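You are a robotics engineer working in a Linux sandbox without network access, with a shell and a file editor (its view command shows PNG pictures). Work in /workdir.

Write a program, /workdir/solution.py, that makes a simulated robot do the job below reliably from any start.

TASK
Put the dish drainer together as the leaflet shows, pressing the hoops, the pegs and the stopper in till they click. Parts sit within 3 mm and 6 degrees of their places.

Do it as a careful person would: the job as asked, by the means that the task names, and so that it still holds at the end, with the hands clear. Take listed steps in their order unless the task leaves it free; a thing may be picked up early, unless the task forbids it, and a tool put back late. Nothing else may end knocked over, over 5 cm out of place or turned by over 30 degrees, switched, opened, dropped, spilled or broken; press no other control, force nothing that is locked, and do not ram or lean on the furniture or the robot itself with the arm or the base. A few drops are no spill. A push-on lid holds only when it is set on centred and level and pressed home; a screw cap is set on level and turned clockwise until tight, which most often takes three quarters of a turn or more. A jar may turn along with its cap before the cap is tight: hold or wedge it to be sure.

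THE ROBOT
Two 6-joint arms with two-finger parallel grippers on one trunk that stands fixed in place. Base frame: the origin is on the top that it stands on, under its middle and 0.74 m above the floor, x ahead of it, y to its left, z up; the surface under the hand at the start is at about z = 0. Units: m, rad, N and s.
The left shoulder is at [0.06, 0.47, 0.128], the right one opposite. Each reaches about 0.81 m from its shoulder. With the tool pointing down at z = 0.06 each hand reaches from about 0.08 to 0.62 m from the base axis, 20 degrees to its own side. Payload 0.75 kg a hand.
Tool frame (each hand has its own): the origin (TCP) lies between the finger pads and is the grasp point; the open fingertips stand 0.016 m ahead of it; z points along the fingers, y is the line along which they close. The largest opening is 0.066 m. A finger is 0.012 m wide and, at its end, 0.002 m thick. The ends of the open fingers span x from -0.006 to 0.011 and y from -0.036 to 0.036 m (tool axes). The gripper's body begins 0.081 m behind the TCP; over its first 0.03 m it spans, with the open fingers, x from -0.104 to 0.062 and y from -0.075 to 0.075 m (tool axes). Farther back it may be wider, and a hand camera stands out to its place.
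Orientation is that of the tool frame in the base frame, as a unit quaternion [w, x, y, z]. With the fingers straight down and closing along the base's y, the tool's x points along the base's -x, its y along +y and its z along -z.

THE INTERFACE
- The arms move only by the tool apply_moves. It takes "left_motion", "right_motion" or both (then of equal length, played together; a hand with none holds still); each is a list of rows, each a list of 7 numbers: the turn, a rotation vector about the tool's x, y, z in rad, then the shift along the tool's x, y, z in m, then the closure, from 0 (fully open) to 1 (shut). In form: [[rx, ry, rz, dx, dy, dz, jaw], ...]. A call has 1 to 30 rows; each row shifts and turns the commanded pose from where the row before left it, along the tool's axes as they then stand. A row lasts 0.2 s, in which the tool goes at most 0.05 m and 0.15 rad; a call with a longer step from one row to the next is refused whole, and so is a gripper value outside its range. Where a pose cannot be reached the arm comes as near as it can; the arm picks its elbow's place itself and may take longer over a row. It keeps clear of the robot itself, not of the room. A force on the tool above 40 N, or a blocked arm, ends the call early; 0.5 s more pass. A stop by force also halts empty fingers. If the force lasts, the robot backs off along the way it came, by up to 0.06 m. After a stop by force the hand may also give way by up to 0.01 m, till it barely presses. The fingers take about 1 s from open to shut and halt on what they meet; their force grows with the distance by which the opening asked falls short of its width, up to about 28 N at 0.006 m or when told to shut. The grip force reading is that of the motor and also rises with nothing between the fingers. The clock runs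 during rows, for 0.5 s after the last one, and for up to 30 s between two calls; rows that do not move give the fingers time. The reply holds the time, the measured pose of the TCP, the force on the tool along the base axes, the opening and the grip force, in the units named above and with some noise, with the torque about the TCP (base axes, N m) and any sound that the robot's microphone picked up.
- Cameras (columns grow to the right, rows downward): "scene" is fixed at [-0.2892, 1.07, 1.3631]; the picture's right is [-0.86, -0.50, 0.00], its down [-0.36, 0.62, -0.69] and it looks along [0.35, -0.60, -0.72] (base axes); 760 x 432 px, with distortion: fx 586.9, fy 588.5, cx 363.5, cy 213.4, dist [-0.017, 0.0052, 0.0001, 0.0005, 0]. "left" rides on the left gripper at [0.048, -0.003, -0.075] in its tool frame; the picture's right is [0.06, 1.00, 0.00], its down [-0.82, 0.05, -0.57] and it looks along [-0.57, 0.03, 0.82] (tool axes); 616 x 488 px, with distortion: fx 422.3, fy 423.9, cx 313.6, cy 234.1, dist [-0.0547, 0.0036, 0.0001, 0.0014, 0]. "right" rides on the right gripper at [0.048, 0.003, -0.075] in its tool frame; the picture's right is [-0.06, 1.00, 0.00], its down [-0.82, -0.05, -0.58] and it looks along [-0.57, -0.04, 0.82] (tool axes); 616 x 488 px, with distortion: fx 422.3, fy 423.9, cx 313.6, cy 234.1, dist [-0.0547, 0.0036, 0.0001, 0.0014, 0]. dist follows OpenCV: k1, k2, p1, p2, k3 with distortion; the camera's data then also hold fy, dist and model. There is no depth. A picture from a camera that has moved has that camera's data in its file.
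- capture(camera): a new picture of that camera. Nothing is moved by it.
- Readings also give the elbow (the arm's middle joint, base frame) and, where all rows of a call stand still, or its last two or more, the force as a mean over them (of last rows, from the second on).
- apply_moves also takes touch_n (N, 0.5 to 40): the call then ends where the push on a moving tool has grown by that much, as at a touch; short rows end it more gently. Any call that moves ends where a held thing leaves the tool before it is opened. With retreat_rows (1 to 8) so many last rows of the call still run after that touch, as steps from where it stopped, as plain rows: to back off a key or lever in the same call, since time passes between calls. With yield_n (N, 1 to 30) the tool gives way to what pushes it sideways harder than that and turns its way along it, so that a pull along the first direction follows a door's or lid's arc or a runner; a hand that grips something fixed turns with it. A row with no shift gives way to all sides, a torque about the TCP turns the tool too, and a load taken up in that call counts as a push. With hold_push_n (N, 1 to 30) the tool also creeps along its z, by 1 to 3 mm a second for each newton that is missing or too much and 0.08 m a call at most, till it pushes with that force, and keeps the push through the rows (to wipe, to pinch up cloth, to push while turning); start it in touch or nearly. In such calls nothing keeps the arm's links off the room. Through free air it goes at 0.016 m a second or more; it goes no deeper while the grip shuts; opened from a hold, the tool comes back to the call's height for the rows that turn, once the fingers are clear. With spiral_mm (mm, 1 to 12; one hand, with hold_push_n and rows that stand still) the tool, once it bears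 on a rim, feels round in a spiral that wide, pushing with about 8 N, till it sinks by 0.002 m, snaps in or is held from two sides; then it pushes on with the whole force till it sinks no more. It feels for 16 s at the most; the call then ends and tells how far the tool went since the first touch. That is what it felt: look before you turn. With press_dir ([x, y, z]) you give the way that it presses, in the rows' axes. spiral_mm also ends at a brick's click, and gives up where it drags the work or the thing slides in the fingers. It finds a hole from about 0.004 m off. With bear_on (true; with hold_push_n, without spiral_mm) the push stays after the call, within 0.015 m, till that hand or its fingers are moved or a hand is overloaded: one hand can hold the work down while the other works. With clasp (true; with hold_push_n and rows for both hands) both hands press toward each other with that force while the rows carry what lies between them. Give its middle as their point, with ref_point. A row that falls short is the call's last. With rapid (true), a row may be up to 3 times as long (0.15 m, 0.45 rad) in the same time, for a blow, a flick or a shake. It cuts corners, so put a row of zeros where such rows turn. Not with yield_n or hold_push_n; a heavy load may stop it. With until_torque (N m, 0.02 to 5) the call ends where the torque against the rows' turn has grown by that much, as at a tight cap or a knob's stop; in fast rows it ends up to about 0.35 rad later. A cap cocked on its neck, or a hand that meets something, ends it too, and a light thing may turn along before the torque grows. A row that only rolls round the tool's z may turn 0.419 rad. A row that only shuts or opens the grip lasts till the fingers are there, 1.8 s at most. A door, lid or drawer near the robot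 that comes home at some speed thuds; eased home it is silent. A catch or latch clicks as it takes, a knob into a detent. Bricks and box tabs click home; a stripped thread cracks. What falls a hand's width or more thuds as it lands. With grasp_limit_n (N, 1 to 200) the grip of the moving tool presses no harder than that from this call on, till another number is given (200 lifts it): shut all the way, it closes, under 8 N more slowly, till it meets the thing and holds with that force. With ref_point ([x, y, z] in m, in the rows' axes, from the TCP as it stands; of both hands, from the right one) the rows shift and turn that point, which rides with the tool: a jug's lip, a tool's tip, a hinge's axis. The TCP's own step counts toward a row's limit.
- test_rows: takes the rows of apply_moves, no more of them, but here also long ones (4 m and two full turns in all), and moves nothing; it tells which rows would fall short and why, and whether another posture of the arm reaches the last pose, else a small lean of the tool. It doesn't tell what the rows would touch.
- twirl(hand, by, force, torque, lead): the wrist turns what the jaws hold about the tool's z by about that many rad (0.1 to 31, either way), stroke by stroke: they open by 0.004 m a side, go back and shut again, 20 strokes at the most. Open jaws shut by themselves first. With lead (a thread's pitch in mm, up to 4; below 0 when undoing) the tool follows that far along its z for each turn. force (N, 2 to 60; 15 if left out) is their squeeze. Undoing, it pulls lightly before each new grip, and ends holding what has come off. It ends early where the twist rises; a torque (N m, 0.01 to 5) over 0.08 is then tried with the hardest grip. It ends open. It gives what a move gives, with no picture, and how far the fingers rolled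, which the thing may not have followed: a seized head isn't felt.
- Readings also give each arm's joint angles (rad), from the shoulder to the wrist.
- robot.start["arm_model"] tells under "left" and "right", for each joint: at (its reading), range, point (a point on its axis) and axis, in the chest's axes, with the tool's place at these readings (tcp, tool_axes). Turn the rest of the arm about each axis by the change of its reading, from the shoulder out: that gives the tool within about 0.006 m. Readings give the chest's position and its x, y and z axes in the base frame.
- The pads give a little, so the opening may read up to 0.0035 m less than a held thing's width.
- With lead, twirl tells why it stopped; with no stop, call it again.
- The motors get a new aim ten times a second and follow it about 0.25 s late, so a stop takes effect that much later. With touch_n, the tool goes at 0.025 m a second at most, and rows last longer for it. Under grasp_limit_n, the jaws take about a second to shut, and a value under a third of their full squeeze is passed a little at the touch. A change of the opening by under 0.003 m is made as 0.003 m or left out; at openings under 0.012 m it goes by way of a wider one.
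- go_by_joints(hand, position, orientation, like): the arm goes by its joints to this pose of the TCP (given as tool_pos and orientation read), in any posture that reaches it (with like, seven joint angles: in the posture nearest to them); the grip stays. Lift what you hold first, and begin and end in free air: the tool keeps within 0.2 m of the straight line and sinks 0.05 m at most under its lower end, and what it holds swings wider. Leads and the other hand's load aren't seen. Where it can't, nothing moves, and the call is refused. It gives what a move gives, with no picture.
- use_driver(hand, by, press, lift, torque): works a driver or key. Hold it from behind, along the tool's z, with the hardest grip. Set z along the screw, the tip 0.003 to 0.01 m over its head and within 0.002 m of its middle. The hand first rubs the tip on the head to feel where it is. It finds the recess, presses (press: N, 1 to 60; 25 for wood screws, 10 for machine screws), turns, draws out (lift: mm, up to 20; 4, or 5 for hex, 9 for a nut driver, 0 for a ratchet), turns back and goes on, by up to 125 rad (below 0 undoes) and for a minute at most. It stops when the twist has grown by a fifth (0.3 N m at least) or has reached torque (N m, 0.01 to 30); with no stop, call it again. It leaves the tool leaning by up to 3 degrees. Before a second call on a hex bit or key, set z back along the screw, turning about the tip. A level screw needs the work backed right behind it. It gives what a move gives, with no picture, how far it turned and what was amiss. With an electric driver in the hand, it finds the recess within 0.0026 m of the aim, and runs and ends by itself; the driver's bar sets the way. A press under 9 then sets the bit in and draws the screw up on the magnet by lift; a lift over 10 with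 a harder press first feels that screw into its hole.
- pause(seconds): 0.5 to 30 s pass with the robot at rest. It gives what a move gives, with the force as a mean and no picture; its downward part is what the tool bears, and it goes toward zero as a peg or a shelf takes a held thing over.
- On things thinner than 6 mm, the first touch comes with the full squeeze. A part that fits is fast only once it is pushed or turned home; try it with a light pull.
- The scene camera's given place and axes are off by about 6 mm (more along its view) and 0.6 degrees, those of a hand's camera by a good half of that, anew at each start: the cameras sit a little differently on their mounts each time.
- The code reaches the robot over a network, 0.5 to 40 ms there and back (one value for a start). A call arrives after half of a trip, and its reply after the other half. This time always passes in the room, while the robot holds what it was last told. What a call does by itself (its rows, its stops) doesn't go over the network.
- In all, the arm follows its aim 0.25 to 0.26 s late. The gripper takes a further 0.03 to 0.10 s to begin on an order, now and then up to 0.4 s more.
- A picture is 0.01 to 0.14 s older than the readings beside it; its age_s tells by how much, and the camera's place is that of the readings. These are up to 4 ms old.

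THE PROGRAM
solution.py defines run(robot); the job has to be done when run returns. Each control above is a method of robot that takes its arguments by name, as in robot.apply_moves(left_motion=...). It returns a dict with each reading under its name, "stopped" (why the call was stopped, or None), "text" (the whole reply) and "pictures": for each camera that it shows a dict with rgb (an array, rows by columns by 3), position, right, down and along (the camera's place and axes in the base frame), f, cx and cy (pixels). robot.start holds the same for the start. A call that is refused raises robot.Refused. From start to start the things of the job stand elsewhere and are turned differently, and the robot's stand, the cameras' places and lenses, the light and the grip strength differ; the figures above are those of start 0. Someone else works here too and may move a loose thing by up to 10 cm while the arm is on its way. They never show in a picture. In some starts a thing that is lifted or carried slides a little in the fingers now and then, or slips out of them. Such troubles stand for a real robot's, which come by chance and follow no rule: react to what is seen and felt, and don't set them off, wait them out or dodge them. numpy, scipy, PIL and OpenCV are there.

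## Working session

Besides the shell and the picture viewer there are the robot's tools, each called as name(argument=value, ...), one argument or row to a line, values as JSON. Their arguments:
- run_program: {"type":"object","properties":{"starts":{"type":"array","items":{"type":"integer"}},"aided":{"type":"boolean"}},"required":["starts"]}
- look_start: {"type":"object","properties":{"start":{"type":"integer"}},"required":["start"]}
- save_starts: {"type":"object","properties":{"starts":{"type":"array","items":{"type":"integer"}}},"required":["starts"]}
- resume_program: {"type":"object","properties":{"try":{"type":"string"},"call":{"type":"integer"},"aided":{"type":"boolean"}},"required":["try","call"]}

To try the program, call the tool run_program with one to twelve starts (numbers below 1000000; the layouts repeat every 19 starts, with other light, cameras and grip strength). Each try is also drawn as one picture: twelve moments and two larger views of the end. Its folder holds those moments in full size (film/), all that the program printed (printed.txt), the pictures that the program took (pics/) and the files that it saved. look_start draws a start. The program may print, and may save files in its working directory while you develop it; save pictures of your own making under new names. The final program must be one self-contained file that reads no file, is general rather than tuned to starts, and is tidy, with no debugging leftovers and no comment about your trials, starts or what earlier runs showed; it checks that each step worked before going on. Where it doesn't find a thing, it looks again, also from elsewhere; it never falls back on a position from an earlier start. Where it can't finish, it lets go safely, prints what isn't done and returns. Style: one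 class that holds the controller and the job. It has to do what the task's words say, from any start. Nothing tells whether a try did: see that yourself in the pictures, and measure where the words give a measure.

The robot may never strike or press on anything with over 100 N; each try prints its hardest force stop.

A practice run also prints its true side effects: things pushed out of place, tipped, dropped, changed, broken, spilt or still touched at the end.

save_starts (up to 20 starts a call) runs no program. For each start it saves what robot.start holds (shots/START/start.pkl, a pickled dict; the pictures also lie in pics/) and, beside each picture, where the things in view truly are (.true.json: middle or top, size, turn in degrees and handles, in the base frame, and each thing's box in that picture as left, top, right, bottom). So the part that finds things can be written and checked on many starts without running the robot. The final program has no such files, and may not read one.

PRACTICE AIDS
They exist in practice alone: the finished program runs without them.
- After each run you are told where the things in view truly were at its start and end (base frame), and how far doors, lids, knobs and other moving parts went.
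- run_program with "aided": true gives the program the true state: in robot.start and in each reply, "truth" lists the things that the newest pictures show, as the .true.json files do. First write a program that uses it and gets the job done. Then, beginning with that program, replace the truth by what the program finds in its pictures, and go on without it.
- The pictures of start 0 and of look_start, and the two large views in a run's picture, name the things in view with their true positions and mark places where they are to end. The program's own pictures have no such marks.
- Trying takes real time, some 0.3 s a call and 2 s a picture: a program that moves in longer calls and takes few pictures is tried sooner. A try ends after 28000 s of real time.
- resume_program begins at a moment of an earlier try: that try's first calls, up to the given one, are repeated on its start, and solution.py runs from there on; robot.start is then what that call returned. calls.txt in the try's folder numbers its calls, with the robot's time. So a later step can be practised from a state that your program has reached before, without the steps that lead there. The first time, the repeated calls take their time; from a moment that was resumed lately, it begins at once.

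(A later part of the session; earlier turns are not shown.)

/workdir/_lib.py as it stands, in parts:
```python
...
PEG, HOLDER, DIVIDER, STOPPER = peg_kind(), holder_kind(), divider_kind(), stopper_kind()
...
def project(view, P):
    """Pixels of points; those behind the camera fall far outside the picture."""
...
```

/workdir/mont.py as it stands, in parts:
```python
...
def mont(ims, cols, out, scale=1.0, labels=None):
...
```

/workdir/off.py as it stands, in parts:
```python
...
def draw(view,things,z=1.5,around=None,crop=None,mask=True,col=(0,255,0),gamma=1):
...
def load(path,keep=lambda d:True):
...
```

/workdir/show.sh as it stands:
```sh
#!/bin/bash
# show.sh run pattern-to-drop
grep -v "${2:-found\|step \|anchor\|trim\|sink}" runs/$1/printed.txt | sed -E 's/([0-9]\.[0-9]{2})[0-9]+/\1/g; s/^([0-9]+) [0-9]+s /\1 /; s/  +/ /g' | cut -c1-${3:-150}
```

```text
truly, at the start (base frame, m): drainer base middle [0.295, 0.059, 0.018], turned -25.0 degrees; cutlery holder middle [0.507, -0.285, 0.057], turned -65.0 degrees; cutlery divider middle [0.339, -0.325, 0.066], turned -89.0 degrees; cutlery holder middle [0.407, -0.358, 0.057], turned -100.0 degrees; cutlery divider middle [0.269, -0.326, 0.066], turned -89.0 degrees; tall plate hoop middle [0.497, 0.391, 0.07], turned -1.0 degrees; tall plate hoop middle [0.452, 0.391, 0.07], turned -1.0 degrees; tall plate hoop middle [0.407, 0.392, 0.07], turned -1.0 degrees; low plate hoop middle [0.362, 0.392, 0.05], turned -1.0 degrees; low plate hoop middle [0.317, 0.393, 0.05], turned -1.0 degrees; low plate hoop middle [0.272, 0.393, 0.05], turned -1.0 degrees; low plate hoop middle [0.227, 0.394, 0.05], turned -1.0 degrees; glass peg middle [0.257, -0.203, 0.062], turned -89.0 degrees; glass peg middle [0.312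, -0.202, 0.062], turned -89.0 degrees; glass peg middle [0.367, -0.202, 0.062], turned -89.0 degrees; glass peg middle [0.422, -0.201, 0.062], turned -89.0 degrees
truly, at the end (base frame, m): 
  search 32 0.62 [-1.6   0.17  1.03  0.38  1.49 -0.63]
172 459s trim 4 [-0.19 -0.13 -0.67] [-0.03  0.08  0.02]
172 459s at grip [-0.22  0.19 -0.8   0.04 -0.09 -0.02]
173 461s shut 0.053 0.054 33.0 [-0.22  0.19 -1.    0.04 -0.09 -0.02]
DROP holder [ 0.41 -0.17  0.18] 0.500568675294382
188 493s pick divider right 0.15 w8 at [ 1.5  0.  52. ] tilt 0
191 498s refit divider 27 0.66 [-0.09 -0.82  0.08  0.22 -0.18 -0.28]
191 498s   search 27 0.66 [-0.1  -0.79  0.08  0.28 -0.17 -0.26]
195 503s trim 4 [-0.2   0.69  0.29] [-0.08 -0.02  0.04]
195 503s at grip [ 0.83 -0.23  0.35  0.09  0.02 -0.04]
196 504s shut 0.0068 0.008 32.9 [ 0.83 -0.23  0.15  0.09  0.02 -0.04]
DROP divider [ 0.39 -0.07  0.18] 0.8133957272923777
   # 200 ['heard: thud']
SETBACK the right arm cannot reach along its way
200 523s pick low hoop left 0.07 w12 at [ 0.  -1.5 37. ] tilt 0
205 535s refit low hoop 18 0.82 [ 0.2   0.17 -0.02 -0.01 -0.72  0.11]
209 539s trim 4 [0.41 0.11 0.14] [0.04 0.02 0.19]
209 539s at grip [-0.14 -0.48  0.16 -0.05 -0.02 -0.21]
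210 540s shut 0.0111 0.012 32.4 [-0.14 -0.77 -0.23 -0.04 -0.02  0.28]
DROP low hoop [0.32 0.17 0.12] 0.5801060169289223
227 574s pick peg right 0.0 w13 at [ 1.5  0.  40. ] tilt 0
231 584s refit peg 9 0.18 [-0.57 -1.02 -0.06 -0.55  0.73 -0.  ]
231 584s   search 17 0.32 [  2.3  -18.     0.03   0.13   0.42  12.  ]
SETBACK the peg is not where it was
231 584s pick tall hoop left 0.09 w12 at [ 0.   1.5 57. ] tilt 0
235 592s refit tall hoop 19 0.76 [-0.04 -0.16 -0.01  0.09  0.3   0.06]
239 596s trim 4 [-0.56  0.05  0.62] [-0.07  0.13  0.02]
239 596s at grip [ 0.04 -0.69  0.74  0.08 -0.14 -0.03]
240 597s shut 0.0111 0.012 33.0 [ 0.15 -0.69 -0.94  0.    0.1  -0.1 ]
DROP tall hoop [0.41 0.35 0.16] 0.13211225089623654
255 625s pick divider right 0.16 w8 at [ 1.5  0.  52. ] tilt 0
259 632s refit divider 30 0.71 [ 0.22 -0.96  0.14  0.2  -0.25  0.02]
263 636s trim 4 [-0.02  0.35  0.64] [-0.11  0.04  0.21]
263 636s at grip [ 0.41 -0.03  0.77  0.12 -0.05 -0.23]
264 638s shut 0.0068 0.008 33.0 [ 0.41 -0.03  0.57  0.12 -0.05 -0.23]
DROP divider [ 0.37 -0.09  0.16] 0.925450995873567
279 674s pick holder right 0.01 w54 at [ 0.  -1.5 28. ] tilt 0
282 677s refit holder 36 0.69 [-0.73 -0.44  0.74 -0.15  0.58 -0.02]
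286 681s trim 4 [ 0.06  0.72 -0.31] [0.02 0.19 0.05]
286 681s at grip [ 0.4  -0.75 -0.38 -0.02 -0.21 -0.06]
287 684s shut 0.053 0.054 32.2 [-0.81 -0.65 -2.5  -0.35  0.19  0.05]
DROP holder [ 0.47 -0.22  0.13] 0.32276342982459777
maxrss MB 197 cpu 54.627446231

start 8: the program ran to its end; ended at 523 s after 271 calls; force stops 0; side effects: none; picture: runs/009_start8/film.png
truly, at the start (base frame, m): drainer base middle [0.381, 0.073, 0.018], turned -86.0 degrees; cutlery holder middle [0.5, -0.258, 0.057], turned 62.0 degrees; cutlery divider middle [0.333, -0.316, 0.066], turned -93.0 degrees; cutlery holder middle [0.49, -0.374, 0.057], turned -108.0 degrees; cutlery divider middle [0.264, -0.312, 0.066], turned -93.0 degrees; tall plate hoop middle [0.503, 0.371, 0.07], turned -7.0 degrees; tall plate hoop middle [0.459, 0.376, 0.07], turned -7.0 degrees; tall plate hoop middle [0.414, 0.381, 0.07], turned -7.0 degrees; low plate hoop middle [0.369, 0.387, 0.05], turned -7.0 degrees; low plate hoop middle [0.325, 0.392, 0.05], turned -7.0 degrees; low plate hoop middle [0.28, 0.397, 0.05], turned -7.0 degrees; low plate hoop middle [0.235, 0.402, 0.05], turned -7.0 degrees; glass peg middle [0.26, -0.189, 0.062], turned -93.0 degrees; glass peg middle [0.315, -0.192, 0.062], turned -93.0 degrees; glass peg middle [0.37, -0.195, 0.062], turned -93.0 degrees; glass peg middle [0.425, -0.197, 0.062], turned -93.0 degrees
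truly, at the end (base frame, m): drainer base middle [0.381, 0.073, 0.018], turned -86.0 degrees; cutlery holder middle [0.552, -0.27, 0.052], turned 30.0 degrees; cutlery divider middle [0.38, -0.223, 0.02], turned -137.0 degrees; cutlery holder middle [0.483, -0.209, 0.057], turned -111.0 degrees; cutlery divider middle [0.271, -0.246, 0.032], turned 68.0 degrees; tall plate hoop middle [0.503, 0.371, 0.07], turned -7.0 degrees; tall plate hoop middle [0.363, 0.267, 0.063], turned -31.0 degrees; tall plate hoop middle [0.357, 0.297, 0.064], turned -22.0 degrees; low plate hoop middle [0.368, 0.387, 0.05], turned -7.0 degrees; low plate hoop middle [0.324, 0.392, 0.05], turned -7.0 degrees; low plate hoop middle [0.28, 0.397, 0.05], turned -7.0 degrees; low plate hoop middle [0.235, 0.402, 0.05], turned -7.0 degrees; glass peg middle [0.26, -0.189, 0.062], turned -93.0 degrees; glass peg middle [0.314, -0.192, 0.062], turned -91.0 degrees; glass peg middle [0.32, -0.07, 0.029], turned -52.0 degrees; glass peg middle [0.392, -0.161, 0.016], turned -139.0 degrees
4  0.2  -0.68  0.03 -0.15  0.  ]
155 399s trim 4 [-0.85 -0.13 -0.58] [-0.02 -0.   -0.16]
155 399s at grip [-1.01  0.21 -0.7   0.02  0.    0.18]
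156 401s shut 0.0116 0.013000000000000001 28.2 [-1.11  0.4  -1.3   0.01  0.01 -0.06]
DROP peg [ 0.41 -0.05  0.14] 0.5310689087464453
SETBACK the right arm cannot reach along its way
160 415s pick holder right 0.0 w54 at [ 0.  -1.5 28. ] tilt 0
164 424s refit holder 38 0.7 [ 0.3  -0.46 -0.4  -0.19  0.46 -0.42]
168 428s trim 4 [-0.28  0.28 -0.09] [ 0.14 -0.13  0.18]
168 428s at grip [-0.4  -0.19 -0.1  -0.15  0.14 -0.19]
169 430s shut 0.053 0.054 27.4 [-0.19  0.09 -0.48 -0.06  0.01 -0.21]
DROP holder [ 0.44 -0.19  0.15] 0.5969322744521554
186 464s pick divider right 0.15 w8 at [ 1.5  0.  52. ] tilt 0
189 469s refit divider 22 0.73 [-0.05 -0.32  0.03  0.03  0.1  -0.32]
193 474s trim 4 [-0.16 -0.19 -0.3 ] [-0.13 -0.04 -0.32]
193 474s at grip [-0.23 -0.2  -0.36  0.14  0.05  0.35]
194 477s shut 0.0068 0.008 27.8 [-0.2  -0.75 -0.76 -0.2  -0.09  0.11]
DROP divider [ 0.39 -0.11  0.17] 0.7954514258827058
209 506s pick low hoop left 0.06 w12 at [ 0.   1.5 37. ] tilt 0
213 514s refit low hoop 9 0.43 [-0.44  0.06 -0.01  0.05  0.4   0.2 ]
213 514s   search 12 0.71 [-22.77   1.96  -0.36   0.07  -0.03 -25.33]
SETBACK the low hoop has moved
213 515s pick peg right 0.0 w13 at [ 1.5  0.  40. ] tilt 0
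217 522s refit peg 15 0.29 [ 4.47 -2.14 -0.65 -3.78  0.05  0.  ]
217 522s   search 30 0.57 [-13.26  18.72   0.89  -0.37  -1.22  18.  ]
SETBACK the peg is not where it was
217 522s pick tall hoop left 0.09 w12 at [ 0.  -1.5 57. ] tilt 0
221 532s refit tall hoop 17 0.74 [ 0.78 -0.57 -0.19  0.08 -0.73  0.11]
225 536s trim 4 [0.11 0.11 0.66] [-0.1   0.05  0.14]
225 536s at grip [ 0.12  0.1   0.8   0.11 -0.06 -0.15]
226 538s shut 0.0112 0.012 27.5 [ 0.23  0.    0.21 -0.06 -0.05 -0.15]
DROP tall hoop [0.37 0.27 0.16] 0.6821722243541691
243 572s pick divider right 0.16 w8 at [ 1.5  0.  52. ] tilt 0
247 578s refit divider 26 0.93 [-0.45 -0.53  0.4  -0.38  0.45  0.11]
251 582s trim 4 [ 0.8   0.48 -0.02] [-0.    0.08 -0.15]
251 582s at grip [ 0.6   0.94 -0.04  0.   -0.09  0.17]
252 584s shut 0.0068 0.008 27.7 [ 0.32  0.47 -0.71  0.01  0.06  0.16]
DROP divider [ 0.27 -0.31  0.11] 0.0
268 611s pick holder right 0.01 w54 at [ 0.   1.5 28. ] tilt 0
271 616s refit holder 4 0.08 [ 0.31 -0.74 -0.36  0.51  0.28 -0.22]
271 616s   search 12 0.21 [-24.27  29.04   0.83  -0.19   0.3    6.84]
SETBACK the holder is not where it was
maxrss MB 203 cpu 49.985668777

start 11: the program ran to its end; ended at 468 s after 190 calls; force stops 0; side effects: dd peg1 is still touched; picture: runs/009_start11/film.png
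truly, at the start (base frame, m): drainer base middle [0.382, 0.07, 0.018], turned -95.0 degrees; cutlery holder middle [0.429, -0.26, 0.057], turned -122.0 degrees; cutlery divider middle [0.343, -0.31, 0.066], turned -90.0 degrees; cutlery divider middle [0.273, -0.31, 0.066], turned -90.0 degrees; tall plate hoop middle [0.512, 0.375, 0.07], turned -1.0 degrees; tall plate hoop middle [0.467, 0.376, 0.07], turned -1.0 degrees; tall plate hoop middle [0.422, 0.377, 0.07], turned -1.0 degrees; low plate hoop middle [0.377, 0.378, 0.05], turned -1.0 degrees; low plate hoop middle [0.332, 0.379, 0.05], turned -1.0 degrees; low plate hoop middle [0.287, 0.38, 0.05], turned -1.0 degrees; low plate hoop middle [0.242, 0.38, 0.05], turned -1.0 degrees; glass peg middle [0.263, -0.187, 0.062], turned -90.0 degrees; glass peg middle [0.318, -0.187, 0.062], turned -90.0 degrees; glass peg middle [0.373, -0.187, 0.062], turned -90.0 degrees; glass peg middle [0.428, -0.187, 0.062], turned -90.0 degrees; drain stopper middle [0.314, -0.327, 0.021], turned 18.0 degrees
truly, at the end (base frame, m): drainer base middle [0.382, 0.07, 0.018], turned -95.0 degrees; cutlery holder middle [0.429, -0.26, 0.057], turned -122.0 degrees; cutlery divider middle [0.343, -0.31, 0.066], turned -90.0 degrees; cutlery holder middle [0.508, -0.409, 0.054], turned 22.0 degrees; cutlery divider middle [0.273, -0.31, 0.066], turned -90.0 degrees; tall plate hoop middle [0.512, 0.375, 0.07], turned -1.0 degrees; tall plate hoop middle [0.467, 0.376, 0.07], turned -1.0 degrees; tall plate hoop middle [0.422, 0.377, 0.07], turned -1.0 degrees; low plate hoop middle [0.377, 0.378, 0.05], turned -1.0 degrees; low plate hoop middle [0.332, 0.379, 0.05], turned -1.0 degrees; low plate hoop middle [0.287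, 0.38, 0.05], turned -1.0 degrees; low plate hoop middle [0.242, 0.38, 0.05], turned -1.0 degrees; glass peg middle [0.481, 0.206, 0.073], turned 14.0 degrees; glass peg middle [0.195, 0.353, 0.275], turned -80.0 degrees; glass peg middle [0.373, -0.187, 0.062], turned -90.0 degrees; glass peg middle [0.428, -0.187, 0.062], turned -90.0 degrees
.11]
132 480s refit peg 40 0.87 [ 0.01 -0.05  0.61 -0.28 -0.08 -0.  ]
132 480s check True [ 0.01 -0.05  0.61 -0.28 -0.08 -0.  ]
132 480s ===== peg
132 481s pick peg left 0.7 w13 at [-1.06  0.   41.06] tilt 45
137 495s refit peg 28 0.97 [ 1.35  0.42  0.25  0.08  0.03 -0.  ]
141 499s trim 4 [ 0.68 -0.16  0.08] [ 0.07 -0.15 -0.06]
141 499s at grip [ 0.43 -0.34  0.64 -0.08  0.16  0.07]
142 500s shut 0.0116 0.013000000000000001 33.3 [ 0.93 -0.54  0.74  0.03  0.05 -0.04]
148 522s anchor 137 0.7 [ 0.5  -0.18  0.54 -0.14  0.08  0.01]
151 536s anchor 536 0.85 [ 0.69  0.31 -0.28  0.06  0.   -0.05]
153 541s anchor 373 0.82 [ 0.46  0.18 -0.62  0.07 -0.04 -0.04]
153 541s refit peg 68 0.51 [ 0.52  0.47 -0.48  0.18 -0.23  0.  ]
153 542s   search 67 0.51 [ 0.51  0.46 -0.22  0.23 -0.27  0.  ]
SETBACK the peg does not show in the fingers
157 552s anchor 553 0.84 [ 0.28  0.07 -0.54  0.1   0.   -0.04]
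160 564s anchor 230 0.89 [ 0.39 -0.22  0.05 -0.19 -0.04 -0.16]
162 569s anchor 214 0.9 [ 0.37 -0.33 -0.27 -0.06 -0.01 -0.14]
162 569s refit peg 37 0.29 [ 0.66  0.46  0.89  0.37 -0.08  0.  ]
162 570s   search 60 0.38 [ -9.28  -6.33 -17.88  -0.45   0.32   0.  ]
SETBACK the peg does not show in the fingers
166 582s anchor 145 0.74 [ 0.37  0.02  0.49 -0.15  0.07  0.01]
169 594s anchor 150 0.64 [ 0.59 -0.21 -0.29 -0.17 -0.18 -0.02]
171 599s anchor 297 0.82 [ 0.92 -0.35 -0.42  0.02 -0.07 -0.04]
171 599s refit peg 73 0.54 [ 0.4   0.36  0.08  0.21 -0.23  0.  ]
171 600s   search 72 0.53 [ 0.4   0.36  0.2   0.18 -0.26  0.  ]
SETBACK the peg does not show in the fingers
176 615s anchor 151 0.78 [ 0.63 -0.28  0.35 -0.11 -0.07 -0.12]
178 624s anchor 208 0.75 [ 0.88  0.09 -0.29 -0.08 -0.09 -0.04]
180 627s anchor 205 0.82 [ 0.79 -0.46 -0.27 -0.09 -0.07 -0.04]
180 627s refit peg 52 0.4 [ 0.05  1.53 -0.86  1.68  0.03  0.  ]
180 628s   search 55 0.4 [  0.15   1.38 -28.1   -0.79  -0.33  -0.  ]
SETBACK the peg does not show in the fingers
184 638s anchor 224 0.61 [ 0.65 -0.28 -0.47 -0.15 -0.1  -0.07]
186 644s anchor 263 0.83 [ 0.68 -0.28 -0.2  -0.26 -0.01 -0.08]
188 646s anchor 282 0.81 [ 0.91  0.05 -0.04 -0.15 -0.09 -0.08]
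188 646s refit peg 60 0.47 [ 0.17  0.58 -0.24  0.6  -0.13  0.  ]
188 648s   search 60 0.37 [ -7.31  -4.21 -17.34  -1.99   0.52  -0.01]
SETBACK the peg does not show in the fingers
NOT DONE ['stopper', 'peg', 'peg', 'peg', 'low hoop', 'low hoop', 'low hoop', 'low hoop', 'tall hoop', 'tall hoop', 'tall hoop', 'holder', 'holder', 'divider', 'divider']
maxrss MB 206 cpu 77.88671697
```

```bash
cd /workdir; pkill -f "sleep 60"; tail -3 mem.log; sort -k3 -n mem.log | tail -1; cat > a11.py <<'E'
from pf import *
ims=[]
for run,ns in (('009_start0',(148,151,153)),('009_start6',(150,153,155)),('009_start4',(132,135,137)),('009_start11',(157,160,162))):
    L=load('runs/'+run,lambda d:d['n'] in ns)
    for v in L['V']:
        v.cam=v.anchored; M=[h for h in v.held if h][0][1]; u=project(v,M[:3,3])
        ims.append(draw(v,[(PEG.form,M)],1.1,None,(u[0]-120,u[1]-140,240,280),False))
mont(ims,6,'v/a.png')
E
OMP_NUM_THREADS=1 python3 a11.py; for s in 20 2 5 11; do echo "-- $s"; grep -n "SETBACK\|blocked\|lost\|stopped\|fingertips" runs/009_start$s/printed.txt | cut -c1-170; done
```

```text
Mem:            3984         284        3793          13          62        3700
Mem:            3984         284        3793          13          62        3700
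Terminated                 sleep 60
Mem:            3984        1882        1809          13         514        2101
-- 20
51:112 390s blocked 0
104:SETBACK the peg does not show in the fingers
154:SETBACK the peg does not show in the fingers
160:SETBACK the peg does not show in the fingers
187:SETBACK no peg is to be seen
412:555 1320s fingertips left 0.0 [0.39 0.07 0.14]
-- 2
27:SETBACK no stopper is to be seen
30:SETBACK no stopper is to be seen
78:SETBACK the peg does not show in the fingers
207:293 742s fingertips left 0.0 [0.25 0.01 0.1 ]
217:306 759s fingertips left 0.0 [0.25 0.03 0.1 ]
234:326 785s fingertips left 0.0 [ 0.26 -0.01  0.1 ]
251:SETBACK the low hoop does not click
252:346 813s fingertips left 0.0 [0.25 0.01 0.1 ]
262:359 830s fingertips left 0.0 [0.25 0.03 0.1 ]
278:378 855s fingertips left 0.0 [ 0.26 -0.01  0.1 ]
290:   # 391 ['stops so far: 1, the hardest at 40 N', 'stopped in row 2 (left hand): the force on the tool passed its limit at 40 N (the readings are from after the stop)
291:SETBACK the left arm was stopped: stopped in row 2 (left hand): the force on the tool passed its limit at 40 N (the readings are from after the stop); the commanded p
294:394 876s fingertips left 0.0 [0.25 0.01 0.1 ]
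343:418 906s fingertips left 0.0 [0.25 0.03 0.1 ]
382:437 928s fingertips left 0.0 [ 0.26 -0.01  0.1 ]
410:SETBACK the low hoop does not click
411:452 947s fingertips left 0.0 [0.25 0.01 0.1 ]
436:466 967s fingertips left 0.0 [0.25 0.03 0.1 ]
464:481 986s fingertips left 0.0 [ 0.26 -0.01  0.1 ]
497:SETBACK the low hoop does not click
498:499 1012s fingertips left 0.0 [0.25 0.01 0.1 ]
521:   # 512 ['stops so far: 2, the hardest at 40 N', 'stopped in row 2 (left hand): the force on the tool passed its limit at 40 N (the readings are from after the stop)
522:SETBACK the left arm was stopped: stopped in row 2 (left hand): the force on the tool passed its limit at 40 N (the readings are from after the stop); the commanded p
591:553 1125s fingertips left 0.0 [0.29 0.02 0.1 ]
625:SETBACK the low hoop is not where it was
639:SETBACK the low hoop is not where it was
652:SETBACK the low hoop is not where it was
664:SETBACK the low hoop is not where it was
677:SETBACK the low hoop is not where it was
962:SETBACK the holder does not show in the fingers
1015:851 1754s blocked 0
-- 5
80:SETBACK the peg does not show in the fingers
86:SETBACK the peg does not show in the fingers
137:220 645s fingertips left 0.0 [0.46 0.16 0.13]
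180:SETBACK no peg is to be seen
181:SETBACK no peg is to be seen
193:SETBACK the low hoop has shifted in the fingers
292:SETBACK the low hoop has shifted in the fingers
343:SETBACK the tall hoop is not where it was
440:SETBACK the holder does not show in the fingers
525:740 1732s blocked 0
549:755 1753s blocked 1
-- 11
27:SETBACK no hand can take the stopper and seat it
39:SETBACK the peg does not show in the fingers
45:SETBACK the peg does not show in the fingers
51:SETBACK the peg does not show in the fingers
85:SETBACK the peg does not show in the fingers
91:SETBACK the peg does not show in the fingers
97:SETBACK the peg does not show in the fingers
103:SETBACK the peg does not show in the fingers
109:SETBACK the peg does not show in the fingers
```

View /workdir/v/a.png

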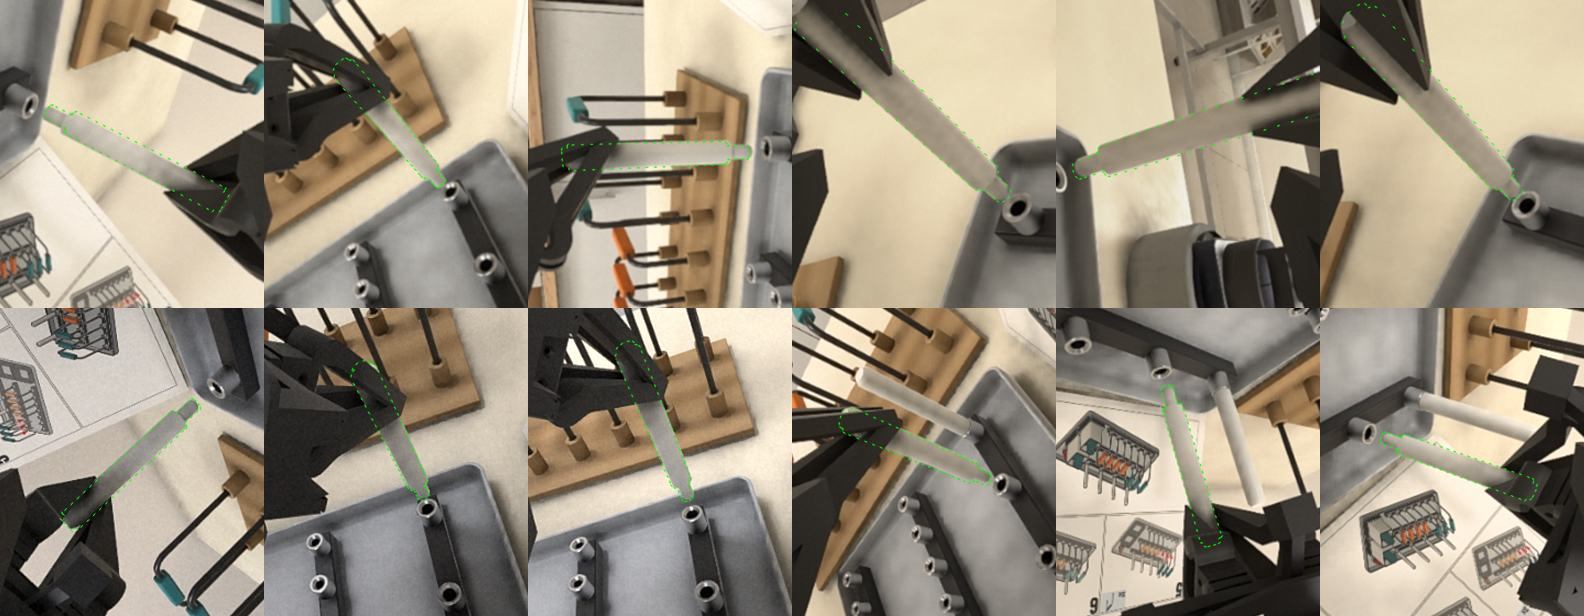

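```bash
cd /workdir; pkill -f "mem.log"; ./show.sh 009_start2 "step \|anchor\|trim\|sink\|stops so far: [0-9], the hardest at 40 N'\]$" 125 | awk '$1>=284 && $1<=346 || /snap/' | sed -n '5,52p' | awk '{ if ($2=="press") print $1,$2,$3,$4,$5,$6,$7; else print }' | cut -c1-90 | paste - - | column -t -s$'\t' | cut -c1-170;  ./show.sh 009_start2 "step \|anchor\|trim\|sink\|press\|dip\|stops so" 110 | sed -n '/board tray/,/===== peg/p' | tail -12; ./show.sh 009_start2 "step \|anchor\|trim\|sink\|press\|dip\|stops so" 110 | grep -B3 -A1 "low hoop is not" | head -14
```

```text
72 loose holder 256 0.84
72 found holder [ 0.33 -0.41 0.05] [ 0.01 -0.25 0.97]
72 loose holder 242 0.80
72 found holder [ 0.49 -0.37 0.05] [ 0.17 -0. 0.99]
72 loose stopper 94 0.64
72 ===== stopper
83 loose stopper 57 0.5
SETBACK no stopper is to be seen
94 loose stopper 159 0.86
94 found stopper [ 0.42 -0.18 0.02] [-0.85 0.41 -0.32]
SETBACK no stopper is to be seen
94 ===== peg
568 ===== low hoop
568 pick low hoop left 0.5 w12 at [ 0. 0.93 37.32] tilt 15
573 refit low hoop 8 0.8 [ 0.4 -0. 0.14 0.07 0.02 -0.17]
SETBACK the low hoop is not where it was
587 found low hoop [0.19 0.39 0.05] [-0.01 -0.01 1. ]
587 pick low hoop left 0.5 w12 at [ 0. 0.93 37.32] tilt 15
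590 refit low hoop 8 0.8 [ 0.21 0.17 0.36 0.15 0.08 -0.23]
SETBACK the low hoop is not where it was
603 found low hoop [0.19 0.39 0.05] [-0. 0. 1.]
603 pick low hoop left 0.5 w12 at [ 0. 0.93 37.32] tilt 15
606 refit low hoop 8 0.8 [ 0.32 0.1 0.28 0.12 0.03 -0.21]
SETBACK the low hoop is not where it was
617 found low hoop [0.19 0.39 0.05] [-0.01 -0. 1. ]
617 pick low hoop left 0.5 w12 at [ 0. 0.93 37.32] tilt 15bash: column: command not found
```

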